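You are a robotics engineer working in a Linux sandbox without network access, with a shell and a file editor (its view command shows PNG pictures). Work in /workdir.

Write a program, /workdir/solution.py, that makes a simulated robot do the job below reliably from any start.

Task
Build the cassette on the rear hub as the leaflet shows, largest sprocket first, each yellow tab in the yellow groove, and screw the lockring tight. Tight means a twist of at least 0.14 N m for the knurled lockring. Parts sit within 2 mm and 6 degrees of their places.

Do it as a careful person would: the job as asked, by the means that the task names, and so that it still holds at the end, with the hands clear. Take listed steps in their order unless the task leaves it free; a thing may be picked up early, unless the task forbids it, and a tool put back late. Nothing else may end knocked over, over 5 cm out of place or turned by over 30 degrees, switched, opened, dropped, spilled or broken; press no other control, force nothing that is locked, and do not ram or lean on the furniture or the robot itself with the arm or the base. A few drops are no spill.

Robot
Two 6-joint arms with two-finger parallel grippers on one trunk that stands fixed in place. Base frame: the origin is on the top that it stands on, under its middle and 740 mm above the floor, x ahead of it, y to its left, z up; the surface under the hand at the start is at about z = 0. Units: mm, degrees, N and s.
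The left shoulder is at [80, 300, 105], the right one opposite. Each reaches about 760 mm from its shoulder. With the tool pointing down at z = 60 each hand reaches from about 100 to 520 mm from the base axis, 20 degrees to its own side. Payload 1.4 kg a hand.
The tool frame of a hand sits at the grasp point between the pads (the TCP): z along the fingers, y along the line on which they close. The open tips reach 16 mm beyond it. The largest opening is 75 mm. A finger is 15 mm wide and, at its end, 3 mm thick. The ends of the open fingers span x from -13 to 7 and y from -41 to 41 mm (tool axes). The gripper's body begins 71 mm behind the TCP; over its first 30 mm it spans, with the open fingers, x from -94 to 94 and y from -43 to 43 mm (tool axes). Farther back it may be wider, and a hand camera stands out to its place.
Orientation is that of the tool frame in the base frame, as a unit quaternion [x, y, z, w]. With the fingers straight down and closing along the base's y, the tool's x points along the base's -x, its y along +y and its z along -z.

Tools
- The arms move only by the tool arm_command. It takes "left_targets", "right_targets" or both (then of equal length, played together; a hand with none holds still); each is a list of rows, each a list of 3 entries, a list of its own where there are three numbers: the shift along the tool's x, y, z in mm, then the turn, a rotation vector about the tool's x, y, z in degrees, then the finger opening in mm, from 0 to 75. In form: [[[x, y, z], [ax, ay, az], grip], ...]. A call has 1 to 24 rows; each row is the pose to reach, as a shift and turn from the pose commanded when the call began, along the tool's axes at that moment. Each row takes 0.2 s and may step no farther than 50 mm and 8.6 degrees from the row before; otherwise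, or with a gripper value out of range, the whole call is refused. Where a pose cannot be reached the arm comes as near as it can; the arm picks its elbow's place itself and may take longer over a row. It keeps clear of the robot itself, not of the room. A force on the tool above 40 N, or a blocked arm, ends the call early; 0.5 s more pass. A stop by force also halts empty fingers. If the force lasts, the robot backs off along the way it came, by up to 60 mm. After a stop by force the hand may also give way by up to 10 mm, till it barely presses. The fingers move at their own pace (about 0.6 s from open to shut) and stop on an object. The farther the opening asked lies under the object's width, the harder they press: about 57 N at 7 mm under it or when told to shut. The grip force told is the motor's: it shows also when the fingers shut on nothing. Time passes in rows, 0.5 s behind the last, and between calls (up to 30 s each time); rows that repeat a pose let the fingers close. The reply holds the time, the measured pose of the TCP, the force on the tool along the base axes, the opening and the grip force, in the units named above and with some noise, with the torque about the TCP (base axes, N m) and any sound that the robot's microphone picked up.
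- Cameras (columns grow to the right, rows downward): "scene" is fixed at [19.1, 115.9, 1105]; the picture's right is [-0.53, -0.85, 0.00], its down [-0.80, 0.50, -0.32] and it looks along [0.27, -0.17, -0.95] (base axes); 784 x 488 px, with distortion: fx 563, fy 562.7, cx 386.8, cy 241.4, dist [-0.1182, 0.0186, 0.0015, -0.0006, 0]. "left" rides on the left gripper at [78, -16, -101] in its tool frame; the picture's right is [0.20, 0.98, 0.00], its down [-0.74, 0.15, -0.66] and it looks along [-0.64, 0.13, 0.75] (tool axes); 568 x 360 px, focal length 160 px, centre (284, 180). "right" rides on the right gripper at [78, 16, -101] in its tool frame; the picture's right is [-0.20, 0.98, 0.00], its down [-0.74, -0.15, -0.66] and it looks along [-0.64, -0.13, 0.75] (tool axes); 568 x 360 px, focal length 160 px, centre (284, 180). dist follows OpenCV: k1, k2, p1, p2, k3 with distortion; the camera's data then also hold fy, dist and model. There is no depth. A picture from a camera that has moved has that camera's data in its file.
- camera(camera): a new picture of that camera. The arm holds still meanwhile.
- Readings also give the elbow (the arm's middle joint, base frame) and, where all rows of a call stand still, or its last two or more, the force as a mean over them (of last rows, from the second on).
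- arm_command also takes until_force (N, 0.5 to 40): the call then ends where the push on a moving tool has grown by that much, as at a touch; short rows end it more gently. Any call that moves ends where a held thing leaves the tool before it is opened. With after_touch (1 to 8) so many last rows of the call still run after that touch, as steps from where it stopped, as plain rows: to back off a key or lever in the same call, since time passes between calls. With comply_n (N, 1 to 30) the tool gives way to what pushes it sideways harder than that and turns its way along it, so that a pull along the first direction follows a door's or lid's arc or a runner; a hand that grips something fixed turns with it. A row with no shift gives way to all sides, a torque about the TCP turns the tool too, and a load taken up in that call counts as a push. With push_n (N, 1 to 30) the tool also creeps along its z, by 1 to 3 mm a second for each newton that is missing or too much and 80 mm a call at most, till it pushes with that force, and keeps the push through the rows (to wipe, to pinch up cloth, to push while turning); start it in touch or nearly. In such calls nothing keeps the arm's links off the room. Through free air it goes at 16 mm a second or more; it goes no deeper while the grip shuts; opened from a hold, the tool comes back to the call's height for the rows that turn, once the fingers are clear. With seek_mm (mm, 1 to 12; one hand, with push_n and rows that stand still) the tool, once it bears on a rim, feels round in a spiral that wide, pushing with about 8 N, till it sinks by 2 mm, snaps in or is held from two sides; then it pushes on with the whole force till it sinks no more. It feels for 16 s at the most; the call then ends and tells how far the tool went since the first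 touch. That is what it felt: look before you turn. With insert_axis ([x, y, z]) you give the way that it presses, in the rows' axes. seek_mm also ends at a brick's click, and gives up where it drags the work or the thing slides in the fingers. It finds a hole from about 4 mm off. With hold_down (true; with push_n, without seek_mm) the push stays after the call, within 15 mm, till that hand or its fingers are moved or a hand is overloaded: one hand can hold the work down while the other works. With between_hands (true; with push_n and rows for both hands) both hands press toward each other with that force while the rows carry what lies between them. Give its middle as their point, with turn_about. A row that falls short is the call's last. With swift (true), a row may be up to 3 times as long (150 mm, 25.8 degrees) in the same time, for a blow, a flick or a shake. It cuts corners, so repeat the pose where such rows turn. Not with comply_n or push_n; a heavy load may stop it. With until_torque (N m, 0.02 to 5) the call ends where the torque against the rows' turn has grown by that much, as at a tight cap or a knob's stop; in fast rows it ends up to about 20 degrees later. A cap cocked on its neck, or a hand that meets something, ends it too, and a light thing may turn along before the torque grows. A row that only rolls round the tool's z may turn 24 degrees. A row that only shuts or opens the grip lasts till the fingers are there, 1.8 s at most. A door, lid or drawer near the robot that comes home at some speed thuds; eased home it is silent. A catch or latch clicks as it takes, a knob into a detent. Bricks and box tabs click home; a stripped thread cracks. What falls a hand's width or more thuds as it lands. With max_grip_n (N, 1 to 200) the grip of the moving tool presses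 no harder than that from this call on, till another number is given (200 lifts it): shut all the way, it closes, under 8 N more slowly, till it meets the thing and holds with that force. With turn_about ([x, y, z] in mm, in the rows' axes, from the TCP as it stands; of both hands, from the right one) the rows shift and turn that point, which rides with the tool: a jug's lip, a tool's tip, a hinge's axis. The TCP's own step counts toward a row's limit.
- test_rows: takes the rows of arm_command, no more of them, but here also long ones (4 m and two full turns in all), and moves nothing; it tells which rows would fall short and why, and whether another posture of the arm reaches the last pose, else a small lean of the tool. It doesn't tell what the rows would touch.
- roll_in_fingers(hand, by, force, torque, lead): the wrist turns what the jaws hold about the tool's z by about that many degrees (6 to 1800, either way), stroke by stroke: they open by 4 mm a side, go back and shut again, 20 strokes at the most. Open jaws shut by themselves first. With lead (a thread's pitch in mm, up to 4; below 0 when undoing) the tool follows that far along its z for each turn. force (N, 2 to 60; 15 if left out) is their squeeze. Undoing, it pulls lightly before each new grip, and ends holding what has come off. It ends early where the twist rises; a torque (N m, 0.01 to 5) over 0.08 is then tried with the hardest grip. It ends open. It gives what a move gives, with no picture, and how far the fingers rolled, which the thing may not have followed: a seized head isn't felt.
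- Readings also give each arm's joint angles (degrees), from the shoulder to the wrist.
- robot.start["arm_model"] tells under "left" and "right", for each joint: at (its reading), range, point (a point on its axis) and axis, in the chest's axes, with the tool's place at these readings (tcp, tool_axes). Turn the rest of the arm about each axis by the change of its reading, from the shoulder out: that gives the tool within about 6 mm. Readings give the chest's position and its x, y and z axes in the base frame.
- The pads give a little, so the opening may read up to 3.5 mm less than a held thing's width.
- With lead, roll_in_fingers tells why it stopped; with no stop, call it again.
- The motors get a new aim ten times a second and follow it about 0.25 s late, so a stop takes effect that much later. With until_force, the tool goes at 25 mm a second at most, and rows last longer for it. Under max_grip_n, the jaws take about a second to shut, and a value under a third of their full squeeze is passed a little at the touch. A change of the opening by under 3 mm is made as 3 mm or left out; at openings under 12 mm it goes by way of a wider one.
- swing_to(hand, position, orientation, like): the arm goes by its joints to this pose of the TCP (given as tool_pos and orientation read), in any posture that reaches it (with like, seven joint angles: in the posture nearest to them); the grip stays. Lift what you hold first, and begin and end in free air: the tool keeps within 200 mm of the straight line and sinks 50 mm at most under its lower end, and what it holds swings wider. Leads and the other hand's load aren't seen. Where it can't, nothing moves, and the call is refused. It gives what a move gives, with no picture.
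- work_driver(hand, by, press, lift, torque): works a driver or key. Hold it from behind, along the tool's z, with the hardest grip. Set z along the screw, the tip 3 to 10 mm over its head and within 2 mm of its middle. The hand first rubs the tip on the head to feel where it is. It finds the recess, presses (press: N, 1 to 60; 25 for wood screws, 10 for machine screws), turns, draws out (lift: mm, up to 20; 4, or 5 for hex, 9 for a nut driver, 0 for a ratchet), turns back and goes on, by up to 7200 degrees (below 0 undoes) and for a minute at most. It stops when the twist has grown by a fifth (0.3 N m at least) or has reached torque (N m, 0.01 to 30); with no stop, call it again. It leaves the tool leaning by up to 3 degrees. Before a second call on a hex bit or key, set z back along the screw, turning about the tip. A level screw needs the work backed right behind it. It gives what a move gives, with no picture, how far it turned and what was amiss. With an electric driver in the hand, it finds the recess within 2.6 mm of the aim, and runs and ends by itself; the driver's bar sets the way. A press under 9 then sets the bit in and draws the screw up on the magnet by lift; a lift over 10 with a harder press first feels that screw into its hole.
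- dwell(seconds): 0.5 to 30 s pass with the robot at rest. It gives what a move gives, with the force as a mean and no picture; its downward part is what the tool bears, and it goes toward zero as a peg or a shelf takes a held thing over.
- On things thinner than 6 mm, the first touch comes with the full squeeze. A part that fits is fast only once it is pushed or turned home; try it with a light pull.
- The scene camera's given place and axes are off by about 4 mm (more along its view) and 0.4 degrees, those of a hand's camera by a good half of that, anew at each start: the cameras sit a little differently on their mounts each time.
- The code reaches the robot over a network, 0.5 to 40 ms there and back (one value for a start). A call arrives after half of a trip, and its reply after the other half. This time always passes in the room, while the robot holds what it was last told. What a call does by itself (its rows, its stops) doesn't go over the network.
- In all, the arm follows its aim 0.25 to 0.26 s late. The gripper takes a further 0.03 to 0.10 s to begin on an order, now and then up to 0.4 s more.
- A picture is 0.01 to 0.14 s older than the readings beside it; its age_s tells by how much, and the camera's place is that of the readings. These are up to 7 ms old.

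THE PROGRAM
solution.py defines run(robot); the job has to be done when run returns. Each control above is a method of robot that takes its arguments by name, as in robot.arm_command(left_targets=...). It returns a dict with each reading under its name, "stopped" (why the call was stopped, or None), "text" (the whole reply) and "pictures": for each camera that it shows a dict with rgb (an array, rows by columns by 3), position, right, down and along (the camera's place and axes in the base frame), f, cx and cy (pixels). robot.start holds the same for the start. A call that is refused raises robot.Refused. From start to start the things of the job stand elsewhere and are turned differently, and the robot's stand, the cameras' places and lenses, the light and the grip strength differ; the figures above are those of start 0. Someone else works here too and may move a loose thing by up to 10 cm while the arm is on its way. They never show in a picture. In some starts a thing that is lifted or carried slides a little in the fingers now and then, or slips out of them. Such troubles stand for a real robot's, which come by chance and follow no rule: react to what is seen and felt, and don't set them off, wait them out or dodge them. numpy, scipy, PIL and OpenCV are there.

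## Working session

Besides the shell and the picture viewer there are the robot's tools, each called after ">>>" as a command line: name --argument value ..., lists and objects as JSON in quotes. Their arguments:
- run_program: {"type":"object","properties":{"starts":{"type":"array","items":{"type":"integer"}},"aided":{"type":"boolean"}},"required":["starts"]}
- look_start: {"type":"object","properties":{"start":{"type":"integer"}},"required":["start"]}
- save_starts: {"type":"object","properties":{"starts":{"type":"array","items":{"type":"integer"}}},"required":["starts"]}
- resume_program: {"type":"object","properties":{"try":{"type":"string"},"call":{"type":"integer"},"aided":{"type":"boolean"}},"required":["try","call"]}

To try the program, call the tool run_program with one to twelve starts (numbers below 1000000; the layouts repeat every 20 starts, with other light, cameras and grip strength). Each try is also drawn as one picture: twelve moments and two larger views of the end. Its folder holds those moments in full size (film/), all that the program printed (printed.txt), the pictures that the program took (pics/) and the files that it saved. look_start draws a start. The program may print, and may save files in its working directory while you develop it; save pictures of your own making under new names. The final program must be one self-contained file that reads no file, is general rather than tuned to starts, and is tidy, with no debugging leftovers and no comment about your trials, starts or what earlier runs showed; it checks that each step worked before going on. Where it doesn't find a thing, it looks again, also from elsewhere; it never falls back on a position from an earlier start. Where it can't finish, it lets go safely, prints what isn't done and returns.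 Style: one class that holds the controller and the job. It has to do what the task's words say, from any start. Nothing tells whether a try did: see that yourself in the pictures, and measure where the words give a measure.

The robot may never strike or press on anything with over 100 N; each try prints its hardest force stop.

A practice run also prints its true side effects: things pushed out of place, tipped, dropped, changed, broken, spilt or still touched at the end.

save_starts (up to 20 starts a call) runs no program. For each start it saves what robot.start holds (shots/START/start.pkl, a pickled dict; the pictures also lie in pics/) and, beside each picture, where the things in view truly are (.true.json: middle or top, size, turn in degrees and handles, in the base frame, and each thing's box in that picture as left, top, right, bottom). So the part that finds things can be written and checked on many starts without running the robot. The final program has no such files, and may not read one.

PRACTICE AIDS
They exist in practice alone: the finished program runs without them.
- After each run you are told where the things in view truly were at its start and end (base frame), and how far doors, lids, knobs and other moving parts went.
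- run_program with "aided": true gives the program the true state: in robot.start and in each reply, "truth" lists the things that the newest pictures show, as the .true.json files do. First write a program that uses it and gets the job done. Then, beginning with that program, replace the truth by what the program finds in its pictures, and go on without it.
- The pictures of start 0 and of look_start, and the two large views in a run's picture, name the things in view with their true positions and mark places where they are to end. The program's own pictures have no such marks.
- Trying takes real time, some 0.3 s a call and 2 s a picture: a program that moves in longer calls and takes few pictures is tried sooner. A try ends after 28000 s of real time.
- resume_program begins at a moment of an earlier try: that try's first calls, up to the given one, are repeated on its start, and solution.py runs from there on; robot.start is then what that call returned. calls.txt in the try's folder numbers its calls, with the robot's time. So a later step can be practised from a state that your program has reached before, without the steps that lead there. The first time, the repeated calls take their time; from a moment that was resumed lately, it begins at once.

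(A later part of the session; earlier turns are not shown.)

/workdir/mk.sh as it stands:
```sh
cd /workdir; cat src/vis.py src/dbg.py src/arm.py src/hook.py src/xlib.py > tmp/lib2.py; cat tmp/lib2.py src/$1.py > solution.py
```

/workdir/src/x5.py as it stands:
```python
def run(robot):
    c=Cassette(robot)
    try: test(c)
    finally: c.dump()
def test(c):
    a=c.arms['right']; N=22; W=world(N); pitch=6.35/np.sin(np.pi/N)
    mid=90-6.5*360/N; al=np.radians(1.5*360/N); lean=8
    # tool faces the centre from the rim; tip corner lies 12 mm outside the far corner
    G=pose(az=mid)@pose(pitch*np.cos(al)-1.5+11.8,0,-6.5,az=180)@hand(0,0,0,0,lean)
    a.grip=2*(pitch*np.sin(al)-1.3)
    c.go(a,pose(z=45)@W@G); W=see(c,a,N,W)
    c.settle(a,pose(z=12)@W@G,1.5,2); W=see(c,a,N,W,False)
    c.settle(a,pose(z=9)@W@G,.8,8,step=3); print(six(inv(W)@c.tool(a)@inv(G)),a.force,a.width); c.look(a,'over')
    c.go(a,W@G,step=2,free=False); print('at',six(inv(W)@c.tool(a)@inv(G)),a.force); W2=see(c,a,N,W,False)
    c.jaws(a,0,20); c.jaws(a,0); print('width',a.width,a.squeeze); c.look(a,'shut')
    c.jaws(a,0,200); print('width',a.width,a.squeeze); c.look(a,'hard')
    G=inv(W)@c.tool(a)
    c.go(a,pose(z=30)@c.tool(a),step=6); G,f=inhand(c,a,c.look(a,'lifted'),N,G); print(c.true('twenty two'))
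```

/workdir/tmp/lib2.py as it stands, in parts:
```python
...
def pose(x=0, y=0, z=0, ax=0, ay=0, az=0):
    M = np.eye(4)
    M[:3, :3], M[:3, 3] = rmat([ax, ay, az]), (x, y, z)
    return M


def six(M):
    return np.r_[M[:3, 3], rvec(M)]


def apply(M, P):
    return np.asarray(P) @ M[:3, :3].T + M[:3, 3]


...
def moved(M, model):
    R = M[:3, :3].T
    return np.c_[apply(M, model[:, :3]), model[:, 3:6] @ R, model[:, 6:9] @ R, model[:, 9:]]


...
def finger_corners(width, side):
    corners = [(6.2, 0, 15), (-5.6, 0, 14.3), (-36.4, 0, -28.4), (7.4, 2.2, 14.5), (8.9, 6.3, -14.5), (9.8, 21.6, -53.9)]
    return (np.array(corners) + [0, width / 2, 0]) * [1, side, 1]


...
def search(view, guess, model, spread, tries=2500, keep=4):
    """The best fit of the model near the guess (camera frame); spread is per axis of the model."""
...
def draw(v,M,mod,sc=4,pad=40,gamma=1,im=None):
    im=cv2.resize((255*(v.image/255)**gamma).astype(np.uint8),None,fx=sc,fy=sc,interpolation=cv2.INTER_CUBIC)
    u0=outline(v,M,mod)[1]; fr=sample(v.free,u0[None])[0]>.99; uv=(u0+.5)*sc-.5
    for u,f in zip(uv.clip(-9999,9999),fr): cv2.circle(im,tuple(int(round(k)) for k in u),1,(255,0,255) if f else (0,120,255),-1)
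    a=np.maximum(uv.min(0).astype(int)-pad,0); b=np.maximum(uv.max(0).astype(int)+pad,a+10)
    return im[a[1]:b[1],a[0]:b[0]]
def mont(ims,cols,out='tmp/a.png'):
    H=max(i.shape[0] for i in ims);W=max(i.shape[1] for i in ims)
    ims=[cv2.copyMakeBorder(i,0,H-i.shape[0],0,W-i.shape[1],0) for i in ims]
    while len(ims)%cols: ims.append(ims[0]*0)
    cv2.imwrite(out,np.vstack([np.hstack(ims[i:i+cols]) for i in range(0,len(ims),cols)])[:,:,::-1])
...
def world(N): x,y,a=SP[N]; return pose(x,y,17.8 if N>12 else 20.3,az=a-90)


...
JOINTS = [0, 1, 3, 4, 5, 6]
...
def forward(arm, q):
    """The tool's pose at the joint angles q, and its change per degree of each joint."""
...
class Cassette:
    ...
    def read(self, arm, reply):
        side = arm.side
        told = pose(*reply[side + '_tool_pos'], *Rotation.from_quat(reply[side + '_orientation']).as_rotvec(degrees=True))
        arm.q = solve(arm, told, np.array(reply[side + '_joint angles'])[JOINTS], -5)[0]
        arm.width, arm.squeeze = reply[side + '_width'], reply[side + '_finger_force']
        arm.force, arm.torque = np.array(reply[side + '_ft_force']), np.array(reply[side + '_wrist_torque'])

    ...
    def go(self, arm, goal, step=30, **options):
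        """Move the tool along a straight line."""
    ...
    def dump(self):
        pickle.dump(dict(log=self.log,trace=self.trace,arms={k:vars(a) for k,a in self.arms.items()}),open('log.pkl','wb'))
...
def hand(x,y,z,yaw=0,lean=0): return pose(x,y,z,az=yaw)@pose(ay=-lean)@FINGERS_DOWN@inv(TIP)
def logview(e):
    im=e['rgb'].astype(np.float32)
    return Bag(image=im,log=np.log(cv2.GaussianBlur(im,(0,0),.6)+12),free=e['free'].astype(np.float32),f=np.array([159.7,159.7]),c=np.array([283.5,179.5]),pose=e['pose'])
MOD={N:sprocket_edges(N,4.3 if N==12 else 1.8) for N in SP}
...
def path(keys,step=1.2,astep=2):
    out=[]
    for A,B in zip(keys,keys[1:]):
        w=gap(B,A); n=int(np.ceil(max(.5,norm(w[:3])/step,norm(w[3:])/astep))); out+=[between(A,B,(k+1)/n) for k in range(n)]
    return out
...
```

View /workdir/tmp/a.png

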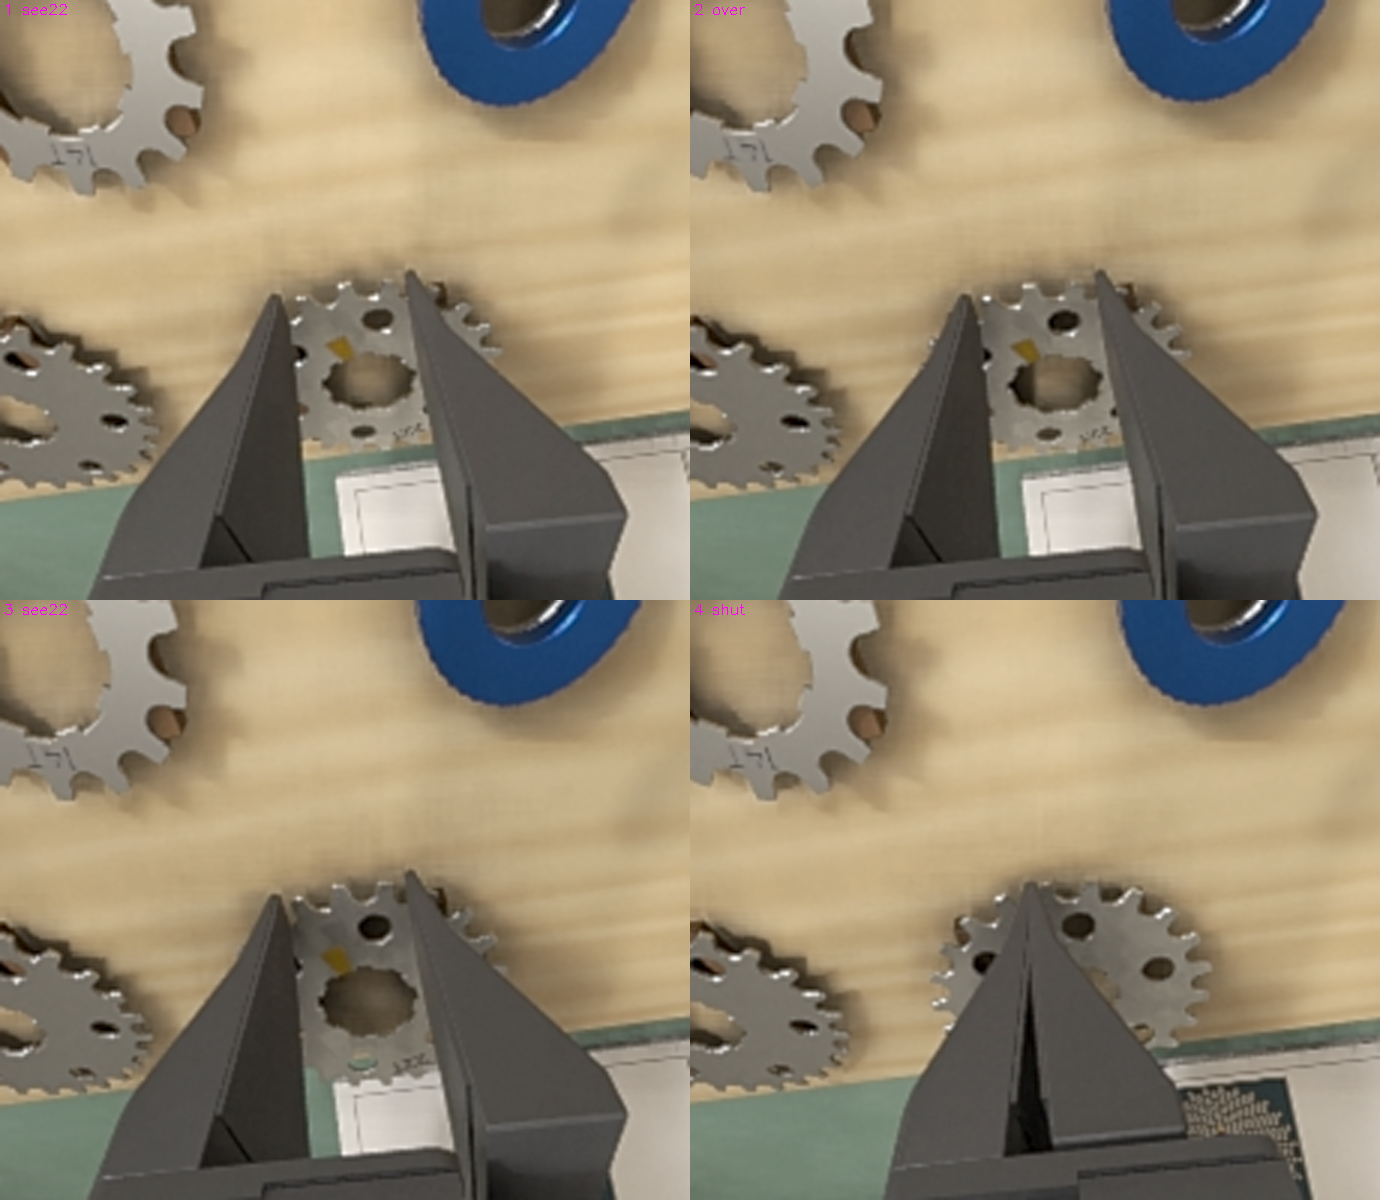

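```bash
cd /workdir && cat > tmp/t30.py <<'EOF'
import sys; sys.path.insert(0,'tmp')
from lib2 import *
import glob
D=pickle.load(open(glob.glob('runs/014_*/log.pkl')[0],'rb')); L=D['log']
ims=[]
for i in (1,2,3,4,5):
    e=L[i]; v=logview(e); W=world(22)
    M=inv(v.pose)@W
    b=np.vstack([moved(inv(W)@world(n),MOD[n]) for n in (14,26,18)]); h=search(v,M,b,(2,2,2,.5,.5,.5)); 
    best=None
    for ay in (0,5,10,15,20):
        f=search(v,h.M@pose(az=-17)@pose(30,0,0,ay=ay)@pose(-30)@pose(az=17),MOD[22],(2,2,2,3,3,2))
        if best is None or f.score>best.score: best=f
    f=best
    T=inv(f.M)@inv(e['mount'])
    print(i,round(h.score,2),round(f.score,2),six(inv(h.M)@f.M))
    for s in(-1,1):
        P=apply(T,finger_corners(e['width'],s)[:2]); print('   ',[(round(np.hypot(*p[:2]),1),round((np.degrees(np.arctan2(p[1],p[0]))-90)/(360/22),2),round(p[2],1)) for p in P], apply(inv(h.M)@inv(e['mount']),finger_corners(e['width'],s)[:2])[:,2])
    ims.append(draw(v,f.M,MOD[22],5))
mont(ims,3)
EOF
python tmp/t30.py
```

```text
1 0.8 0.72 [-0.03 -0.07 -0.08 -0.47  1.03  0.53]
    [(np.float64(54.7), np.float64(-5.35), np.float64(4.8)), (np.float64(43.9), np.float64(-5.05), np.float64(6.9))] [3.7  5.99]
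    [(np.float64(54.5), np.float64(-7.64), np.float64(4.6)), (np.float64(43.6), np.float64(-7.93), np.float64(6.8))] [4.   6.29]
2 0.8 0.71 [ 0.35 -0.48  0.34 -0.25  0.85  0.99]
    [(np.float64(51.6), np.float64(-5.35), np.float64(1.1)), (np.float64(40.8), np.float64(-5.03), np.float64(3.3))] [0.65 2.99]
    [(np.float64(51.9), np.float64(-7.77), np.float64(0.9)), (np.float64(41.2), np.float64(-8.12), np.float64(3.1))] [0.78 3.12]
3 0.8 0.57 [ 0.18 -0.04  4.62  1.84  9.55  0.66]
    [(np.float64(52.0), np.float64(-5.38), np.float64(2.1)), (np.float64(41.0), np.float64(-5.06), np.float64(2.5))] [-1.88  0.5 ]
    [(np.float64(52.5), np.float64(-7.77), np.float64(1.6)), (np.float64(41.7), np.float64(-8.12), np.float64(2.0))] [-1.78  0.6 ]
4 0.8 0.76 [ 1.49 -2.01  5.66  2.27  8.27 -0.28]
    [(np.float64(48.2), np.float64(-6.25), np.float64(-0.4)), (np.float64(36.4), np.float64(-6.17), np.float64(0.3))] [-1.88  0.52]
    [(np.float64(48.2), np.float64(-6.25), np.float64(-0.4)), (np.float64(36.4), np.float64(-6.17), np.float64(0.3))] [-1.88  0.52]
5 0.8 0.76 [ 1.94 -2.07  6.52  2.88  9.54 -0.3 ]
    [(np.float64(47.9), np.float64(-6.25), np.float64(-0.2)), (np.float64(36.1), np.float64(-6.17), np.float64(0.2))] [-1.97  0.47]
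    [(np.float64(47.9), np.float64(-6.25), np.float64(-0.2)), (np.float64(36.1), np.float64(-6.17), np.float64(0.2))] [-1.97  0.47]
```

View /workdir/tmp/a.png

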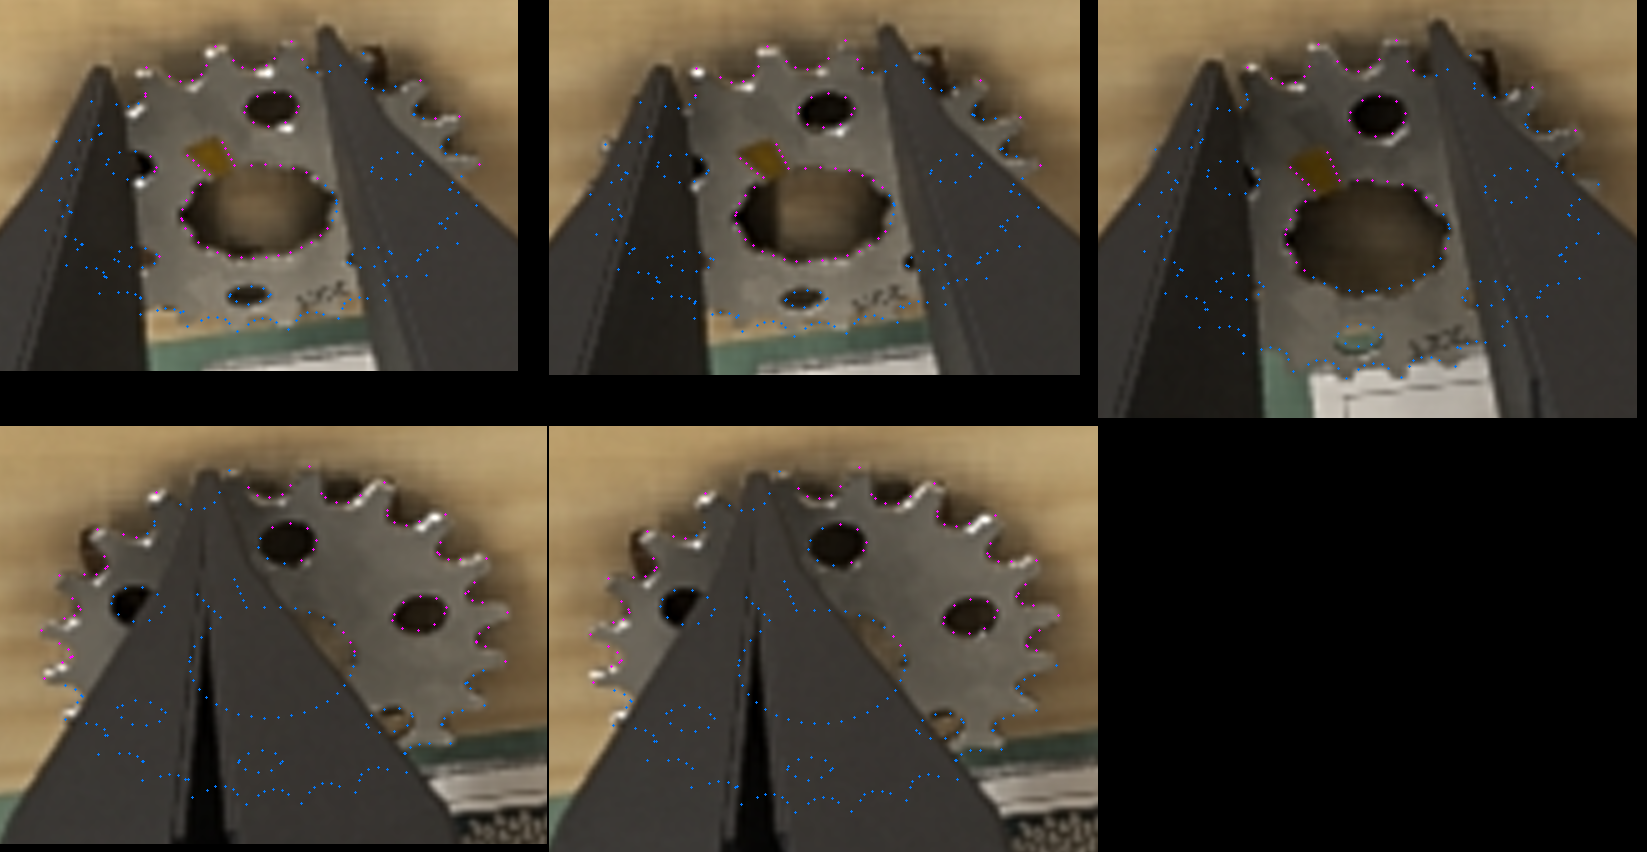

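```bash
cd /workdir && sed -i 's/lean=8/lean=0/; s/pitch\*np.cos(al)-1.5+11.8/pitch*np.cos(al)+1.5+11.8/; s/a.grip=2\*(pitch\*np.sin(al)-1.3)/a.grip=2*(pitch*np.sin(al)-1.3)+.5/; s/pose(z=9)@W@G,.8,8/pose(z=9)@W@G,.6,15/' src/x5.py && sh mk.sh x5
```

```text
(no output)
```

>>> run_program --starts '[0]' --aided true

```text
start 0: the program ran to its end; ended at 26 s after 30 calls; force stops 0; side effects: none; picture: runs/015_start0/film.png
truly, at the start (base frame, mm): twenty eight tooth sprocket middle [425.0, 185.0, 17.0], turned -82.0 degrees; cassette spacer middle [226.0, 94.0, 17.0], turned -90.0 degrees; twenty six tooth sprocket middle [428.0, -448.0, 17.0], turned -104.0 degrees; cassette spacer middle [226.0, 19.0, 17.0], turned -90.0 degrees; twenty four tooth sprocket middle [435.0, 40.0, 17.0], turned -85.0 degrees; cassette spacer middle [226.0, -56.0, 17.0], turned -90.0 degrees; twenty two tooth sprocket middle [438.0, -310.0, 17.0], turned -73.0 degrees; cassette spacer middle [226.0, -131.0, 17.0], turned -90.0 degrees; twenty tooth sprocket middle [285.0, 200.0, 17.0], turned -99.0 degrees; cassette spacer middle [226.0, -206.0, 17.0], turned -90.0 degrees; eighteen tooth sprocket middle [295.0, -465.0, 17.0], turned -78.0 degrees; cassette spacer middle [226.0, -281.0, 17.0], turned -90.0 degrees; sixteen tooth sprocket middle [310.0, 85.0, 17.0], turned -96.0 degrees; cassette spacer middle [226.0, -356.0, 17.0], turned -90.0 degrees; fourteen tooth sprocket middle [320.0, -358.0, 17.0], turned -106.0 degrees; twelve tooth sprocket middle [320.0, -8.0, 18.0], turned -80.0 degrees
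truly, at the end (base frame, mm): twenty eight tooth sprocket middle [425.0, 185.0, 17.0], turned -82.0 degrees; cassette spacer middle [226.0, 94.0, 17.0], turned -90.0 degrees; twenty six tooth sprocket middle [428.0, -448.0, 17.0], turned -104.0 degrees; cassette spacer middle [226.0, 19.0, 17.0], turned -90.0 degrees; twenty four tooth sprocket middle [435.0, 40.0, 17.0], turned -85.0 degrees; cassette spacer middle [226.0, -56.0, 17.0], turned -90.0 degrees; twenty two tooth sprocket middle [430.0, -311.0, 17.0], turned -79.0 degrees; cassette spacer middle [226.0, -131.0, 17.0], turned -90.0 degrees; twenty tooth sprocket middle [285.0, 200.0, 17.0], turned -99.0 degrees; cassette spacer middle [226.0, -206.0, 17.0], turned -90.0 degrees; eighteen tooth sprocket middle [295.0, -465.0, 17.0], turned -78.0 degrees; cassette spacer middle [226.0, -281.0, 17.0], turned -90.0 degrees; sixteen tooth sprocket middle [310.0, 85.0, 17.0], turned -96.0 degrees; cassette spacer middle [226.0, -356.0, 17.0], turned -90.0 degrees; fourteen tooth sprocket middle [320.0, -358.0, 17.0], turned -106.0 degrees; twelve tooth sprocket middle [320.0, -8.0, 18.0], turned -80.0 degrees
see 22 0.86 0.22 [ 1.23 -0.21 -1.56 -0.39 -1.62 -0.02]
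see 22 0.6 0.22 [ 0.19  0.08 -0.2   0.23 -0.05  0.08]
[-1.49  2.35  7.76  0.15  0.14  0.17] [-3.5  1.3 -0.4] 35.0
at [-2.52 -0.07  6.23  0.26  0.45  0.17] [ 1.5 -0.8  7.1]
see 22 0.59 0.2 [-0.36  0.21  0.57  0.09 -0.43  0.02]
width 0.0 0.9
width 0.0 0.5
inhand 0.16 0.36 [ 1.29 -0.72 -0.63 -2.26 -0.12 -3.97]
[([430.0, -311.0, 17.0], -79.0, 0)]
```

```bash
cd /workdir && sed -i 's/014_/015_/' tmp/t30.py && python tmp/t30.py | sed 's/np.float64//g'
```

```text
1 0.84 0.6 [ 0.4  -0.27  0.5  -0.75  1.54  0.81]
    [((56.7), (-5.32), (4.9)), ((45.7), (-5.01), (5.4))] [3.89 4.6 ]
    [((55.6), (-7.54), (4.2)), ((44.4), (-7.8), (4.7))] [3.9  4.61]
2 0.84 0.59 [ 0.47 -0.47  0.89 -1.41  1.57  1.  ]
    [((53.7), (-5.22), (2.1)), ((42.9), (-4.87), (2.7))] [1.42 2.22]
    [((52.3), (-7.57), (1.0)), ((41.2), (-7.87), (1.5))] [1.37 2.17]
3 0.84 0.59 [ 0.55 -0.58  2.26 -0.53  4.06  1.13]
    [((53.7), (-5.22), (1.6)), ((42.9), (-4.87), (1.7))] [0.03 0.88]
    [((52.2), (-7.58), (0.5)), ((41.0), (-7.88), (0.6))] [-0.05  0.79]
4 0.84 0.59 [ 8.84 -2.3  10.39  4.64 18.4  -3.02]
    [((50.7), (-6.14), (2.2)), ((39.4), (-6.1), (-1.1))] [-4.02 -3.46]
    [((50.7), (-6.14), (2.2)), ((39.4), (-6.1), (-1.1))] [-4.02 -3.46]
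5 0.84 0.59 [ 8.58 -2.27  9.71  4.11 16.75 -3.1 ]
    [((50.9), (-6.14), (1.5)), ((39.4), (-6.1), (-1.5))] [-3.93 -3.38]
    [((50.9), (-6.14), (1.5)), ((39.4), (-6.1), (-1.5))] [-3.93 -3.38]
```

View /workdir/tmp/a.png

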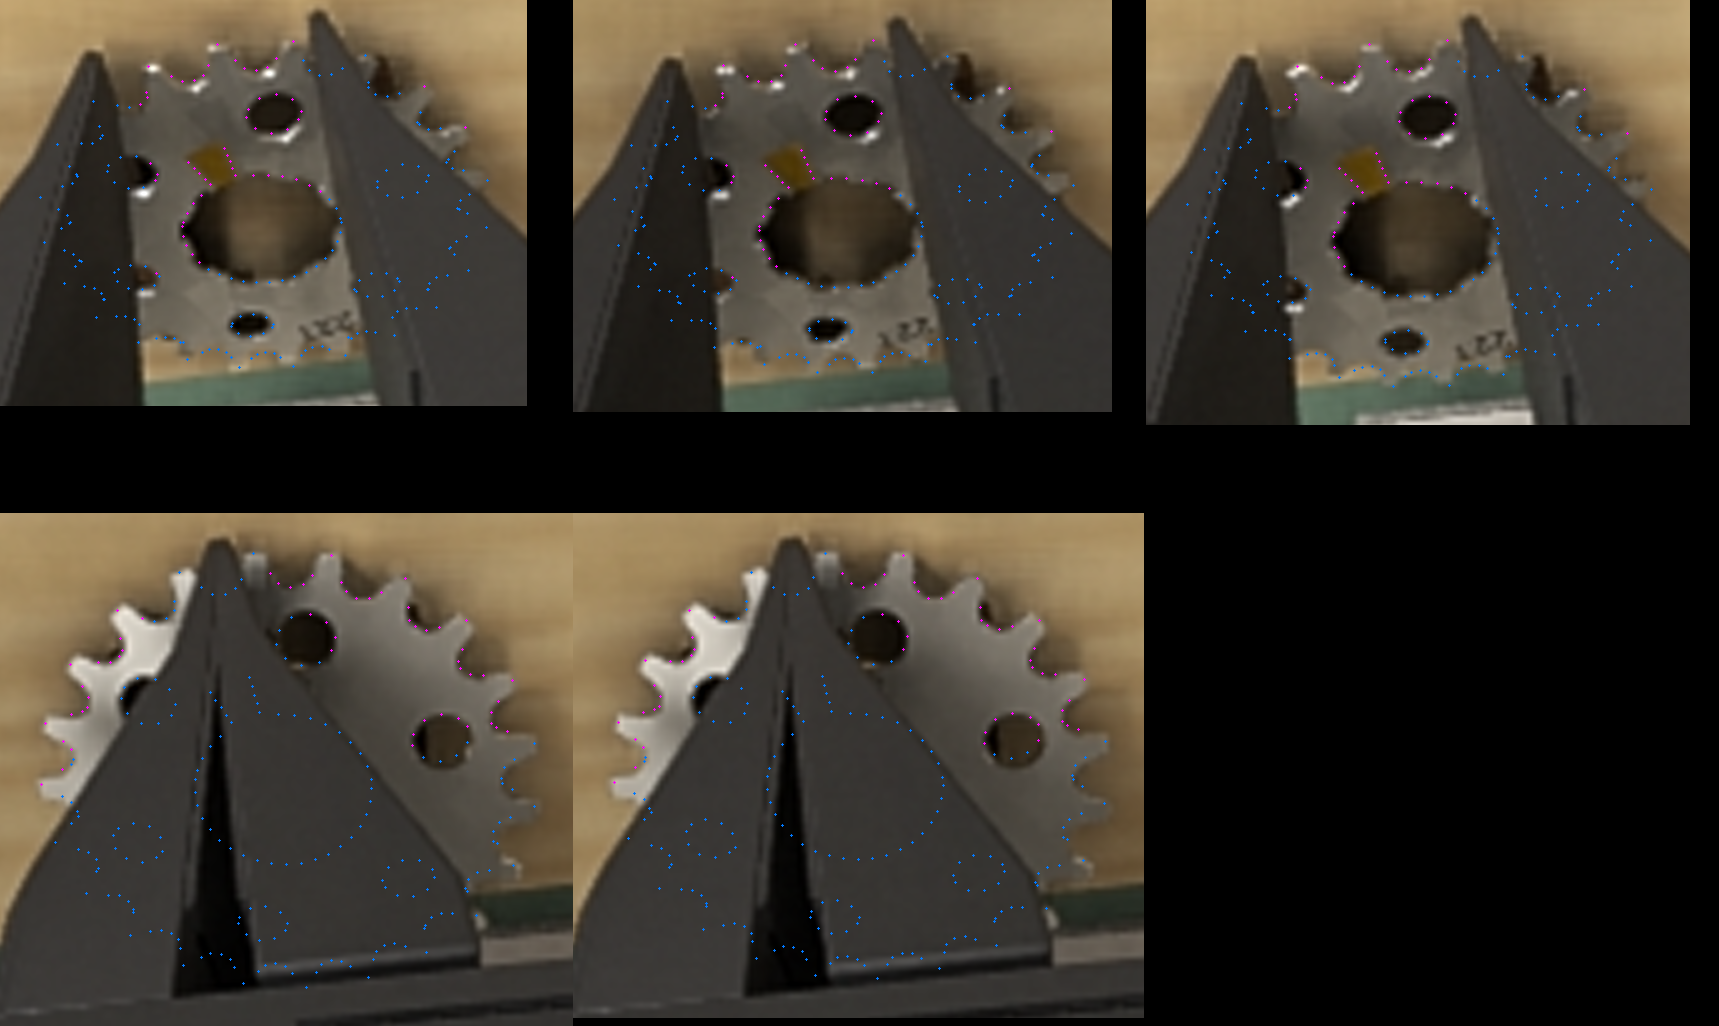

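```bash
cd /workdir && cat > tmp/t31.py <<'EOF'
import sys; sys.path.insert(0,'tmp')
from lib2 import *
import glob
D=pickle.load(open(glob.glob('runs/015_*/log.pkl')[0],'rb'))
for side,start,q,lead,end,free in D['trace']:
    print('want',q-start,'aim-start',q+lead-start,'moved',end-start,'aim-end',q+lead-end)
EOF
python tmp/t31.py; ls runs/015_start0; sed -n 8,14p runs/015_start0/calls.txt | cut -c1-400; ls tmp
```

```text
want [ -2.08  -2.71  14.49 -13.15   0.36  -2.83] aim-start [ -2.38  -3.66  15.09 -13.6    0.81  -3.43] moved [ -2.1   -2.72  14.14 -12.8    0.59  -3.12] aim-end [-0.29 -0.94  0.95 -0.8   0.22 -0.31]
want [  0.17  -1.32   9.23 -10.96   1.54   0.82] aim-start [  0.48  -2.26  10.06 -11.64   1.84   1.61] moved [  0.35  -0.97   8.53 -10.34   1.43   1.11] aim-end [ 0.13 -1.29  1.52 -1.3   0.41  0.5 ]
want [-0.18 -0.34  0.69 -0.62  0.11 -0.29] aim-start [-0.56 -1.45  1.86 -1.6   0.47 -0.84] moved [-0.34 -0.24  1.01 -0.9   0.09 -0.35] aim-end [-0.21 -1.21  0.85 -0.7   0.37 -0.49]
want [ 0.19  0.1   0.3  -0.57 -0.11  0.01] aim-start [ 0.47  0.85  1.36 -1.46 -0.66 -0.48] moved [ 0.36  0.23  0.62 -0.73 -0.33 -0.09] aim-end [ 0.11  0.62  0.73 -0.72 -0.32 -0.4 ]
want [-0.17 -0.14 -0.32  0.16  0.22  0.09] aim-start [-0.54 -1.32 -0.55  0.22  0.65  0.77] moved [-0.22 -0.32  0.06  0.14  0.35  0.46] aim-end [-0.32 -1.   -0.61  0.08  0.31  0.31]
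want [ 0.05  0.18 -0.39  0.02 -0.12 -0.37] aim-start [-0.27  0.94 -0.61  0.1  -0.63 -0.99] moved [-0.14  0.2  -0.06 -0.02 -0.6  -0.93] aim-end [-0.13  0.74 -0.55  0.12 -0.03 -0.07]
want [ 0.19 -0.02 -0.32  0.04  0.47  0.56] aim-start [ 0.43  0.72 -0.55  0.16  0.98  1.26] moved [0.27 0.02 0.08 0.01 0.49 0.83] aim-end [ 0.16  0.7  -0.63  0.16  0.49  0.43]
want [-0.08 -0.04 -0.41  0.03 -0.02 -0.27] aim-start [-0.46  0.65 -0.63  0.19  0.47 -0.83] moved [-0.28 -0.01  0.04 -0.05  0.1  -0.51] aim-end [-0.18  0.66 -0.68  0.24  0.38 -0.31]
want [ 0.2  -0.03 -0.45  0.08 -0.11  0.24] aim-start [ 0.46  0.63 -0.68  0.14 -0.51  0.93] moved [ 0.34  0.28 -0.34  0.19 -0.2   0.58] aim-end [ 0.12  0.35 -0.34 -0.05 -0.3   0.35]
want [-0.15 -0.31 -0.11 -0.11  0.09 -0.34] aim-start [-0.51 -1.46 -0.37 -0.99  0.61 -0.91] moved [-0.29 -0.41 -0.09 -0.22  0.54 -0.43] aim-end [-0.22 -1.05 -0.28 -0.77  0.07 -0.48]
want [ 0.14  0.1  -0.02  0.1  -0.45  0.09] aim-start [ 0.4   0.87 -0.3   0.16 -0.9   0.74] moved [ 0.26  0.1   0.09  0.08 -0.78  0.4 ] aim-end [ 0.14  0.78 -0.38  0.08 -0.12  0.34]
want [-0.12 -0.   -0.11  0.03  0.33 -0.31] aim-start [-0.48  0.77 -0.36  0.1   0.83 -0.91] moved [-0.35  0.34 -0.26  0.24  0.56 -0.47] aim-end [-0.13  0.43 -0.1  -0.13  0.27 -0.44]
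want [ 0.23 -0.35  0.16 -0.21 -0.23  0.16] aim-start [ 0.51 -1.47  1.14 -1.06 -0.67  0.78] moved [ 0.44 -0.16  0.08 -0.24 -0.32  0.68] aim-end [ 0.06 -1.31  1.06 -0.82 -0.34  0.11]
want [-0.21 -0.19  0.08  0.02  0.1  -0.51] aim-start [-0.57 -1.35  1.06 -0.8   0.57 -1.17] moved [-0.36 -0.38  0.42 -0.29  0.2  -0.72] aim-end [-0.2  -0.97  0.64 -0.51  0.38 -0.45]
want [ 0.15  0.19 -0.34  0.32 -0.1   0.2 ] aim-start [ 0.42  0.97 -0.63  0.37 -0.54  0.78] moved [ 0.25  0.3  -0.27  0.46 -0.32  0.38] aim-end [ 0.16  0.67 -0.36 -0.08 -0.22  0.39]
want [-0.1  -0.1  -0.06 -0.14  0.22 -0.18] aim-start [-0.45 -1.25 -0.37 -1.01  0.71 -0.83] moved [-0.34 -0.06 -0.26 -0.63  0.53 -0.25] aim-end [-0.11 -1.19 -0.12 -0.38  0.18 -0.58]
want [ 0.23 -0.04  0.19  0.49 -0.32  0.07] aim-start [ 0.52 -1.23  1.12  0.61 -0.77  0.63] moved [ 0.42 -0.29  0.44  0.57 -0.42  0.33] aim-end [ 0.1  -0.94  0.68  0.04 -0.35  0.3 ]
want [-0.19  0.25 -0.25 -0.08  0.1  -0.26] aim-start [-0.53  1.   -0.56 -0.87  0.57 -0.93] moved [-0.41  0.57 -0.43 -0.4   0.2  -0.65] aim-end [-0.12  0.43 -0.14 -0.47  0.37 -0.29]
want [ 0.22  0.27  1.46 -1.56 -0.09  0.39] aim-start [ 0.51  0.97  2.37 -2.3  -0.54  0.97] moved [ 0.4  -0.15  0.6  -0.78  0.01  0.4 ] aim-end [ 0.11  1.12  1.78 -1.52 -0.55  0.57]
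want [ 0.   -1.71 -4.61  6.32  0.   -0.  ] aim-start [ 0.09 -2.91 -4.9   6.48 -0.82  0.3 ] moved [-0.   -2.06 -4.24  6.08 -0.35 -0.  ] aim-end [ 0.09 -0.86 -0.66  0.4  -0.47  0.31]
calls.txt
film
film.png
log.pkl
pics
printed.txt
solution.py
8 6.3 s arm_command
9 7.1 s arm_command
10 7.8 s arm_command
11 8.8 s arm_command
12 9.5 s arm_command
13 10.2 s arm_command
14 11.0 s arm_command
a.png
b.png
board.png
cams8.pkl
fing.pkl
hubviews.pkl
kin.py
leaf.png
lib0.py
lib1.py
lib2.py
m0.png
m1.png
m2.png
m3.png
m4.png
mont.py
s.py
t1.py
t10.py
t11.py
t12.py
t13.py
t14.py
t15.py
t16.py
t17.py
t18.py
t19.py
t2.py
t20.py
t3.py
t30.py
t31.py
t4.py
t5.py
t6.py
t7.py
t8.py
t9.py
v.py
vis0.py
vis1.py
```

```bash
cd /workdir && for r in 004 005 006 007; do echo "== $r"; wc -l runs/${r}_*/solution.py runs/${r}_*/printed.txt | head -2; done; tail -32 runs/006_*/solution.py | cut -c1-220; head -c 5000 runs/006_*/printed.txt
```

```text
== 004
  167 runs/004_start0/solution.py
   70 runs/004_start0/printed.txt
== 005
  171 runs/005_start0/solution.py
   31 runs/005_start0/printed.txt
== 006
  178 runs/006_start0/solution.py
   28 runs/006_start0/printed.txt
== 007
  175 runs/007_start0/solution.py
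   30 runs/007_start0/printed.txt
        if span: M=coarse(v,M,mod,span)
        M,e=fit(v,M,mod); E=W@inv(v.T@M); tp=s.pose(h)[:3,3]
        print('see',N,'true-read',ap(E,tp)-tp,np.degrees(rvec(E[:3,:3])),round(e,2))
        return E
    def truth(s,name):
        t=s.last['truth']; t=t['things'] if isinstance(t,dict) else t
        return [(x['centre'],x['yaw'],x['tilt']) for x in t if x['name'].startswith(name)]
def run(robot):
    x=X(robot); h='right'
    W=T(rz(-73-90),(438,-310,18))
    def at(dx,dy,z,yaw=0,lean=0): return T(ori(0,lean),ap(T(rz(0),(438,-310,18+16)),np.array([dx,dy,z])))
    x.go(h,at(0,0,45),grip=0,quiet=True)
    out=[]
    for j in range(6):
        p0=None; seq=[]
        for d in [.1]*22+[-.1]*34+[.1]*16:
            q=x.qc[h].copy(); q[j]+=d*(1.3 if j==1 else 1); C=inv(x.fk(h,x.qc[h]))@x.fk(h,q)
            x.last=robot.arm_command(right_targets=[[C[:3,3].tolist(),np.degrees(rvec(C[:3,:3])).tolist(),0]]); x.qc[h]=q
            out.append((j,q,x.readq(h),x.last['right_joint angles'],x.last['right_tool_pos']))
    pickle.dump(out,open('steps.pkl','wb'))
    x.q[h]=x.readq(h)
    x.settle(h,at(0,0,25),n=2)
    E=x.see(h,W,22)
    def rel(tag):
        nonlocal S
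        v=x.pic(h,tag); mod=sprocket(22); M=inv(v.T)@S; M=coarse(v,M,mod,12); M,e=fit(v,M,mod); S=v.T@M
        print(tag,'bore centre in tool',(inv(x.pose(h))@S)[:3,3],round(e,2),x.last[h+'_ft_force'])
    S=inv(E)@W
    for z in (-4.5,-8):
        x.settle(h,inv(E)@at(4,0,z),n=2,step=5)
        for dx,dy in ((20,0),(-12,0),(4,0),(4,14),(4,-14),(4,0)):
            x.settle(h,inv(E)@at(dx,dy,z),n=2,step=3,free=False); rel('z%.0f %d %d'%(z,dx,dy))
settle r [ 438. -310.   59.] 2 0.88 0.26
see 22 true-read [ 3.65 -0.01 -2.29] [1.92 3.4  0.29] 0.26
settle r [ 439.9 -310.9   31.9] 2 1.16 0.32
settle r [ 455.9 -311.    32.8] 2 0.64 0.29
z-4 20 0 bore centre in tool [12.9   2.4  12.21] 0.26 [-0.6, 0.0, 0.0]
settle r [ 424.  -310.8   30.9] 2 0.43 0.22
z-4 -12 0 bore centre in tool [-6.55  1.57 10.67] 0.29 [1.8, -0.3, -0.1]
settle r [ 439.9 -310.9   31.9] 2 0.71 0.38
z-4 4 0 bore centre in tool [ 8.74  2.68 11.66] 0.26 [-2.0, -0.3, -0.9]
settle r [ 440.  -296.9   31.4] 2 1.79 0.24
z-4 4 14 bore centre in tool [ 6.86 -9.54  9.9 ] 0.26 [3.5, 0.1, 0.3]
settle r [ 439.9 -324.9   32.4] 2 1.17 0.27
z-4 4 -14 bore centre in tool [ 7.34 13.84 11.73] 0.26 [-0.9, -0.4, 0.6]
settle r [ 439.9 -310.9   31.9] 2 2.09 0.2
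z-4 4 0 bore centre in tool [ 5.33  2.16 12.69] 0.26 [1.5, 0.0, -0.9]
settle r [ 440.1 -311.    28.4] 2 3.29 0.84
settle r [ 456.1 -311.1   29.4] 2 3.49 0.35
z-8 20 0 bore centre in tool [11.68  2.1   9.96] 0.26 [3.7, 1.1, 0.2]
settle r [ 424.2 -311.    27.5] 2 1.97 0.52
z-8 -12 0 bore centre in tool [-5.94  1.97  7.41] 0.31 [-2.4, 0.0, 0.1]
settle r [ 440.1 -311.    28.4] 2 0.93 0.1
z-8 4 0 bore centre in tool [7.51 0.89 8.49] 0.29 [-1.7, 0.3, -0.2]
settle r [ 440.2 -297.    27.9] 2 2.85 0.72
z-8 4 14 bore centre in tool [ 7.19 -6.15  8.72] 0.25 [-2.1, -1.0, -0.4]
settle r [ 440.1 -325.    28.9] 2 2.25 0.4
z-8 4 -14 bore centre in tool [ 6.59 12.64  9.92] 0.26 [-3.0, 1.2, -0.4]
settle r [ 440.1 -311.    28.4] 1 0.35 0.17
z-8 4 0 bore centre in tool [6.95 4.02 8.16] 0.27 [1.1, -0.8, -0.5]
```

```bash
cd /workdir && tail -28 runs/007_*/solution.py | cut -c1-240; cut -c1-260 runs/007_*/printed.txt; python - <<'EOF'
import pickle,numpy as np,glob
np.set_printoptions(suppress=True,linewidth=220,precision=2)
o=pickle.load(open(glob.glob('runs/006_*/steps.pkl')[0],'rb'))
for j in (0,):
    for e in [e for e in o if e[0]==j][:40]: print(np.array(e[1])-o[0][1],np.array(e[2])-o[0][1])
EOF
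```

```text
        M,e=fit(v,M,mod); E=W@inv(v.T@M); tp=s.pose(h)[:3,3]
        print('see',N,'true-read',ap(E,tp)-tp,np.degrees(rvec(E[:3,:3])),round(e,2))
        return E
    def truth(s,name):
        t=s.last['truth']; t=t['things'] if isinstance(t,dict) else t
        return [(x['centre'],x['yaw'],x['tilt']) for x in t if x['name'].startswith(name)]
def run(robot):
    x=X(robot); h='right'
    W=T(rz(-73-90),(438,-310,18)); tip=T(p=(9,2.6,13.7))
    def at(dx,dy,z,lean=30): return T(ori(17,lean),ap(T(rz(17),(438,-310,18)),np.array([dx,dy,z])))@inv(tip)
    x.settle(h,at(10,0,25),grip=57,n=2)
    E=x.see(h,W,22)
    for dx in (-12,-1.5,1):
        x.settle(h,inv(E)@at(dx,0,5),n=2); E=x.see(h,W,22,E,0)
        x.settle(h,inv(E)@at(dx,0,3),n=3,tol=.7)
        for z in (0,-4,-9): x.go(h,inv(E)@at(dx,0,z),step=2,free=False,tag='dx %d z %d'%(dx,z),quiet=z>-9)
        E2=x.see(h,W,22,E,0); print('TIP true', (inv(T(rz(17),(438,-310,18)))@E2@x.pose(h)@tip)[:3,3])
        x.go(h,inv(E)@at(dx,0,8),step=4,free=False,quiet=True)
    x.settle(h,inv(E)@at(4,-30,5,10),n=2,grip=46); E=x.see(h,W,22,E,0)
    x.settle(h,inv(E)@at(-4,-30,-4,10),n=3,step=3)
    x.go(h,x.pose(h),grip=0,hold=8,max_grip_n=20,comp=False,free=False)
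    x.pic(h)
    x.go(h,inv(E)@at(-4,-30,30,10),step=6)
    x.pic(h); print(x.truth('twenty two'))
    x.go(h,inv(E)@at(-4,-30,150,10))
    x.pic(h); print(x.truth('twenty two'))
    robot.dwell(seconds=10)
    x.pic(h); print(x.truth('twenty two'))
settle r [ 449.2 -309.3   59.4] 2 1.02 0.35
see 22 true-read [ 4.54 -0.49 -6.31] [1.34 3.32 1.12] 0.28
settle r [ 424.3 -315.1   44.4] 2 2.23 0.18
see 22 true-read [ 6.51  2.37 -7.62] [1.13 3.29 1.79] 0.49
settle r [ 421.5 -318.    45. ] 3 1.95 0.49
dx -12 z -9 r [ 422.2 -318.3   33. ] err [1.4 0.4 7. ] [ 0.2 -0.5  0.1] F [-2.6, 0.2, 4.1] w 57.0 0.0 
see 22 true-read [ 6.29  1.98 -6.23] [1.4  3.8  2.35] 0.81
TIP true [-10.41  -0.57  -0.58]
settle r [ 431.5 -315.2   47.5] 2 0.56 0.34
see 22 true-read [ 5.21 -0.12 -6.48] [1.26 3.33 1.27] 0.43
settle r [ 433.3 -312.6   43.9] 3 0.48 0.12
dx -1 z -9 r [ 434.  -312.9   31.9] err [2.  0.2 8.3] [ 0.  -0.7 -0. ] F [-1.2, -0.1, 5.8] w 57.0 0.1 
see 22 true-read [ 5.17  0.35 -5.7 ] [1.46 3.12 1.67] 0.28
TIP true [ 1.64 -0.59  0.12]
settle r [ 435.5 -311.9   46. ] 2 0.7 0.32
see 22 true-read [ 4.87 -0.84 -6.42] [1.12 3.48 1.38] 0.5
settle r [ 435.9 -311.1   43.8] 1 0.59 0.21
dx 1 z -9 r [ 436.6 -311.3   31.8] err [1.5 1.2 8.2] [ 0.1 -0.5  0. ] F [-1.1, -0.5, 5.4] w 57.0 0.2 
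see 22 true-read [ 5.18 -0.52 -5.77] [1.07 3.55 1.46] 0.48
TIP true [ 4.04  0.46 -0.15]
settle r [ 452.1 -337.7   46. ] 2 1.09 0.27
see 22 true-read [ 5.67  3.25 -7.35] [-1.01 -0.53  0.54] 0.72
settle r [ 444.1 -343.5   36.4] 3 1.05 0.15
 r [ 443.6 -342.9   35.6] err [-0.3 -1.3  0.6] [-0.1 -0.2  0.1] F [-0.9, -0.5, -0.9] w 0.0 27.3 
 r [ 444.4 -344.1   70.3] err [-0.3 -0.  -1.4] [ 0.1  0.2 -0.1] F [-0.3, -0.1, -1.4] w 0.0 27.3 
[([434.0, -296.0, 17.0], -74.0, 0)]
UNREACHABLE 37.81445786804204
 r [ 445.5 -346.2  190.3] err [42.9 -5.9  5.6] [ -1.1 -10.    0. ] F [-0.5, 0.7, -1.4] w 0.0 27.4 
[([434.0, -296.0, 17.0], -74.0, 0)]
[([434.0, -296.0, 17.0], -74.0, 0)]
[0. 0. 0. 0. 0. 0.] [ 0.07 -0.35 -0.08  0.86 -0.39  0.42]
[0.1 0.  0.  0.  0.  0. ] [ 0.07 -0.45 -0.08  0.27 -0.41  0.07]
[0.2 0.  0.  0.  0.  0. ] [ 0.26 -0.36 -0.14  0.35 -0.41  0.15]
[0.3 0.  0.  0.  0.  0. ] [ 0.25 -0.43 -0.04  0.21 -0.41  0.15]
[0.4 0.  0.  0.  0.  0. ] [ 0.24 -0.31 -0.2   0.36 -0.41  0.13]
[0.5 0.  0.  0.  0.  0. ] [ 0.37 -0.37 -0.1   0.32 -0.29  0.14]
[0.6 0.  0.  0.  0.  0. ] [ 0.38 -0.34 -0.15  0.34 -0.29  0.16]
[0.7 0.  0.  0.  0.  0. ] [ 0.46 -0.37 -0.1   0.32 -0.29  0.24]
[0.8 0.  0.  0.  0.  0. ] [ 0.47 -0.37 -0.1   0.32 -0.29  0.25]
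[0.9 0.  0.  0.  0.  0. ] [ 0.82 -0.41  0.02  0.36 -0.18  0.14]
[1. 0. 0. 0. 0. 0.] [ 0.97 -0.44 -0.01  0.3  -0.18  0.17]
[1.1 0.  0.  0.  0.  0. ] [ 0.98 -0.41 -0.05  0.32 -0.18  0.19]
[1.2 0.  0.  0.  0.  0. ] [ 1.1  -0.42 -0.02  0.29 -0.18  0.19]
[1.3 0.  0.  0.  0.  0. ] [ 1.13 -0.44  0.02  0.28 -0.18  0.22]
[1.4 0.  0.  0.  0.  0. ] [ 1.14 -0.42 -0.02  0.29 -0.18  0.23]
[1.5 0.  0.  0.  0.  0. ] [ 1.3  -0.39 -0.06  0.31 -0.18  0.28]
[1.6 0.  0.  0.  0.  0. ] [ 1.4  -0.42  0.01  0.27 -0.18  0.25]
[1.7 0.  0.  0.  0.  0. ] [ 1.57 -0.42 -0.01  0.29 -0.18  0.2 ]
[1.8 0.  0.  0.  0.  0. ] [ 1.69 -0.4  -0.03  0.28 -0.18  0.2 ]
[1.9 0.  0.  0.  0.  0. ] [ 1.77 -0.47  0.02  0.19 -0.18  0.17]
[2. 0. 0. 0. 0. 0.] [ 2.05 -0.35 -0.09  0.29 -0.06  0.22]
[2.1 0.  0.  0.  0.  0. ] [ 2.01 -0.47  0.09  0.12 -0.18  0.29]
[2. 0. 0. 0. 0. 0.] [ 2.02 -0.34 -0.09  0.29 -0.17  0.19]
[1.9 0.  0.  0.  0.  0. ] [ 1.99 -0.37 -0.03  0.25 -0.17  0.16]
[1.8 0.  0.  0.  0.  0. ] [ 2.02 -0.47  0.11  0.1  -0.06  0.31]
[1.7 0.  0.  0.  0.  0. ] [ 1.95 -0.34 -0.01  0.09 -0.18  0.24]
[1.6 0.  0.  0.  0.  0. ] [ 1.74 -0.34 -0.07  0.15 -0.18  0.14]
[1.5 0.  0.  0.  0.  0. ] [ 1.7  -0.37  0.26 -0.04 -0.18  0.22]
[1.4 0.  0.  0.  0.  0. ] [ 1.7  -0.42  0.32 -0.05 -0.18  0.22]
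[1.3 0.  0.  0.  0.  0. ] [ 1.63 -0.45  0.36 -0.07 -0.18  0.15]
[1.2 0.  0.  0.  0.  0. ] [ 1.57 -0.35  0.21  0.22 -0.06  0.09]
[1.1 0.  0.  0.  0.  0. ] [ 1.5  -0.35  0.23  0.09 -0.06  0.14]
[1. 0. 0. 0. 0. 0.] [ 1.5  -0.45  0.34 -0.05 -0.06  0.13]
[0.9 0.  0.  0.  0.  0. ] [ 1.32 -0.34  0.15  0.16 -0.06  0.18]
[0.8 0.  0.  0.  0.  0. ] [ 1.07 -0.39  0.18  0.06 -0.06  0.27]
[0.7 0.  0.  0.  0.  0. ] [ 0.96 -0.46  0.35 -0.04 -0.06  0.16]
[0.6 0.  0.  0.  0.  0. ] [ 0.89 -0.44  0.28  0.   -0.06  0.09]
[0.5 0.  0.  0.  0.  0. ] [ 0.83 -0.43  0.3  -0.02 -0.06  0.14]
[0.4 0.  0.  0.  0.  0. ] [ 0.76 -0.43  0.32 -0.04 -0.06  0.08]
[0.3 0.  0.  0.  0.  0. ] [ 0.61 -0.3   0.08  0.18 -0.06  0.16]
```

```bash
cd /workdir && cat > src/x6.py <<'EOF'
def run(robot):
    c=Cassette(robot); a=c.arms['right']; a.grip=0
    c.go(a,hand(340,-230,140,20,20)); c.go(a,hand(340,-230,135,20,20))
    out=[]
    def send(tag,qs,**kw):
        o=inv(forward(a,a.aim)[0]); rows=[six(o@forward(a,q)[0]).tolist() for q in qs]
        r=robot.arm_command(right_targets=[[x[:3],x[3:],0] for x in rows],**kw); c.read(a,r); a.aim=qs[-1].copy()
        out.append((tag,a.aim,a.q,np.array(r['right_joint angles'])[JOINTS],np.array(r['right_tool_pos']),r['clock'],a.force))
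    q0=a.q.copy()
    for k in range(14): send('tiny',[q0+.002*(-1)**k])
    for k in range(14): send('tiny8',[q0+.002*(-1)**(k+i) for i in range(8)])
    for k in range(24): send('all1',[q0+1.6*(-1)**k*np.array([1,1,1,-1,1,1])])
    for k in range(24): send('all6',[q0+1.6*(-1)**k*t*np.array([1,1,1,-1,1,1]) for t in (-.5,0,.4,.7,.9,1)])
    for k in range(24): send('hold',[q0+1.6*(-1)**k*t*np.array([1,1,1,-1,1,1]) for t in (0,1,1,1,1,1)])
    for k in range(24): send('force',[q0+1.6*(-1)**k*t*np.array([1,1,1,-1,1,1]) for t in (0,.8,1)],until_force=30)
    for k in range(24): send('loop',[q0+1.6*t*np.array([1,1,1,-1,1,1]) for t in (-1,-1,0,.8,1)])
    pickle.dump(out,open('steps.pkl','wb'))
    for tag in dict.fromkeys(e[0] for e in out):
        E=[e for e in out if e[0]==tag][2:]
        for p in (0,1):
            F=E[p::2]; d=np.array([e[1]-e[2] for e in F]); P=np.array([e[4] for e in F])
            print(tag,'lag',d.mean(0),'sd',d.std(0),'pos sd',P.std(0))
EOF
sh mk.sh x6
```

```text
(no output)
```

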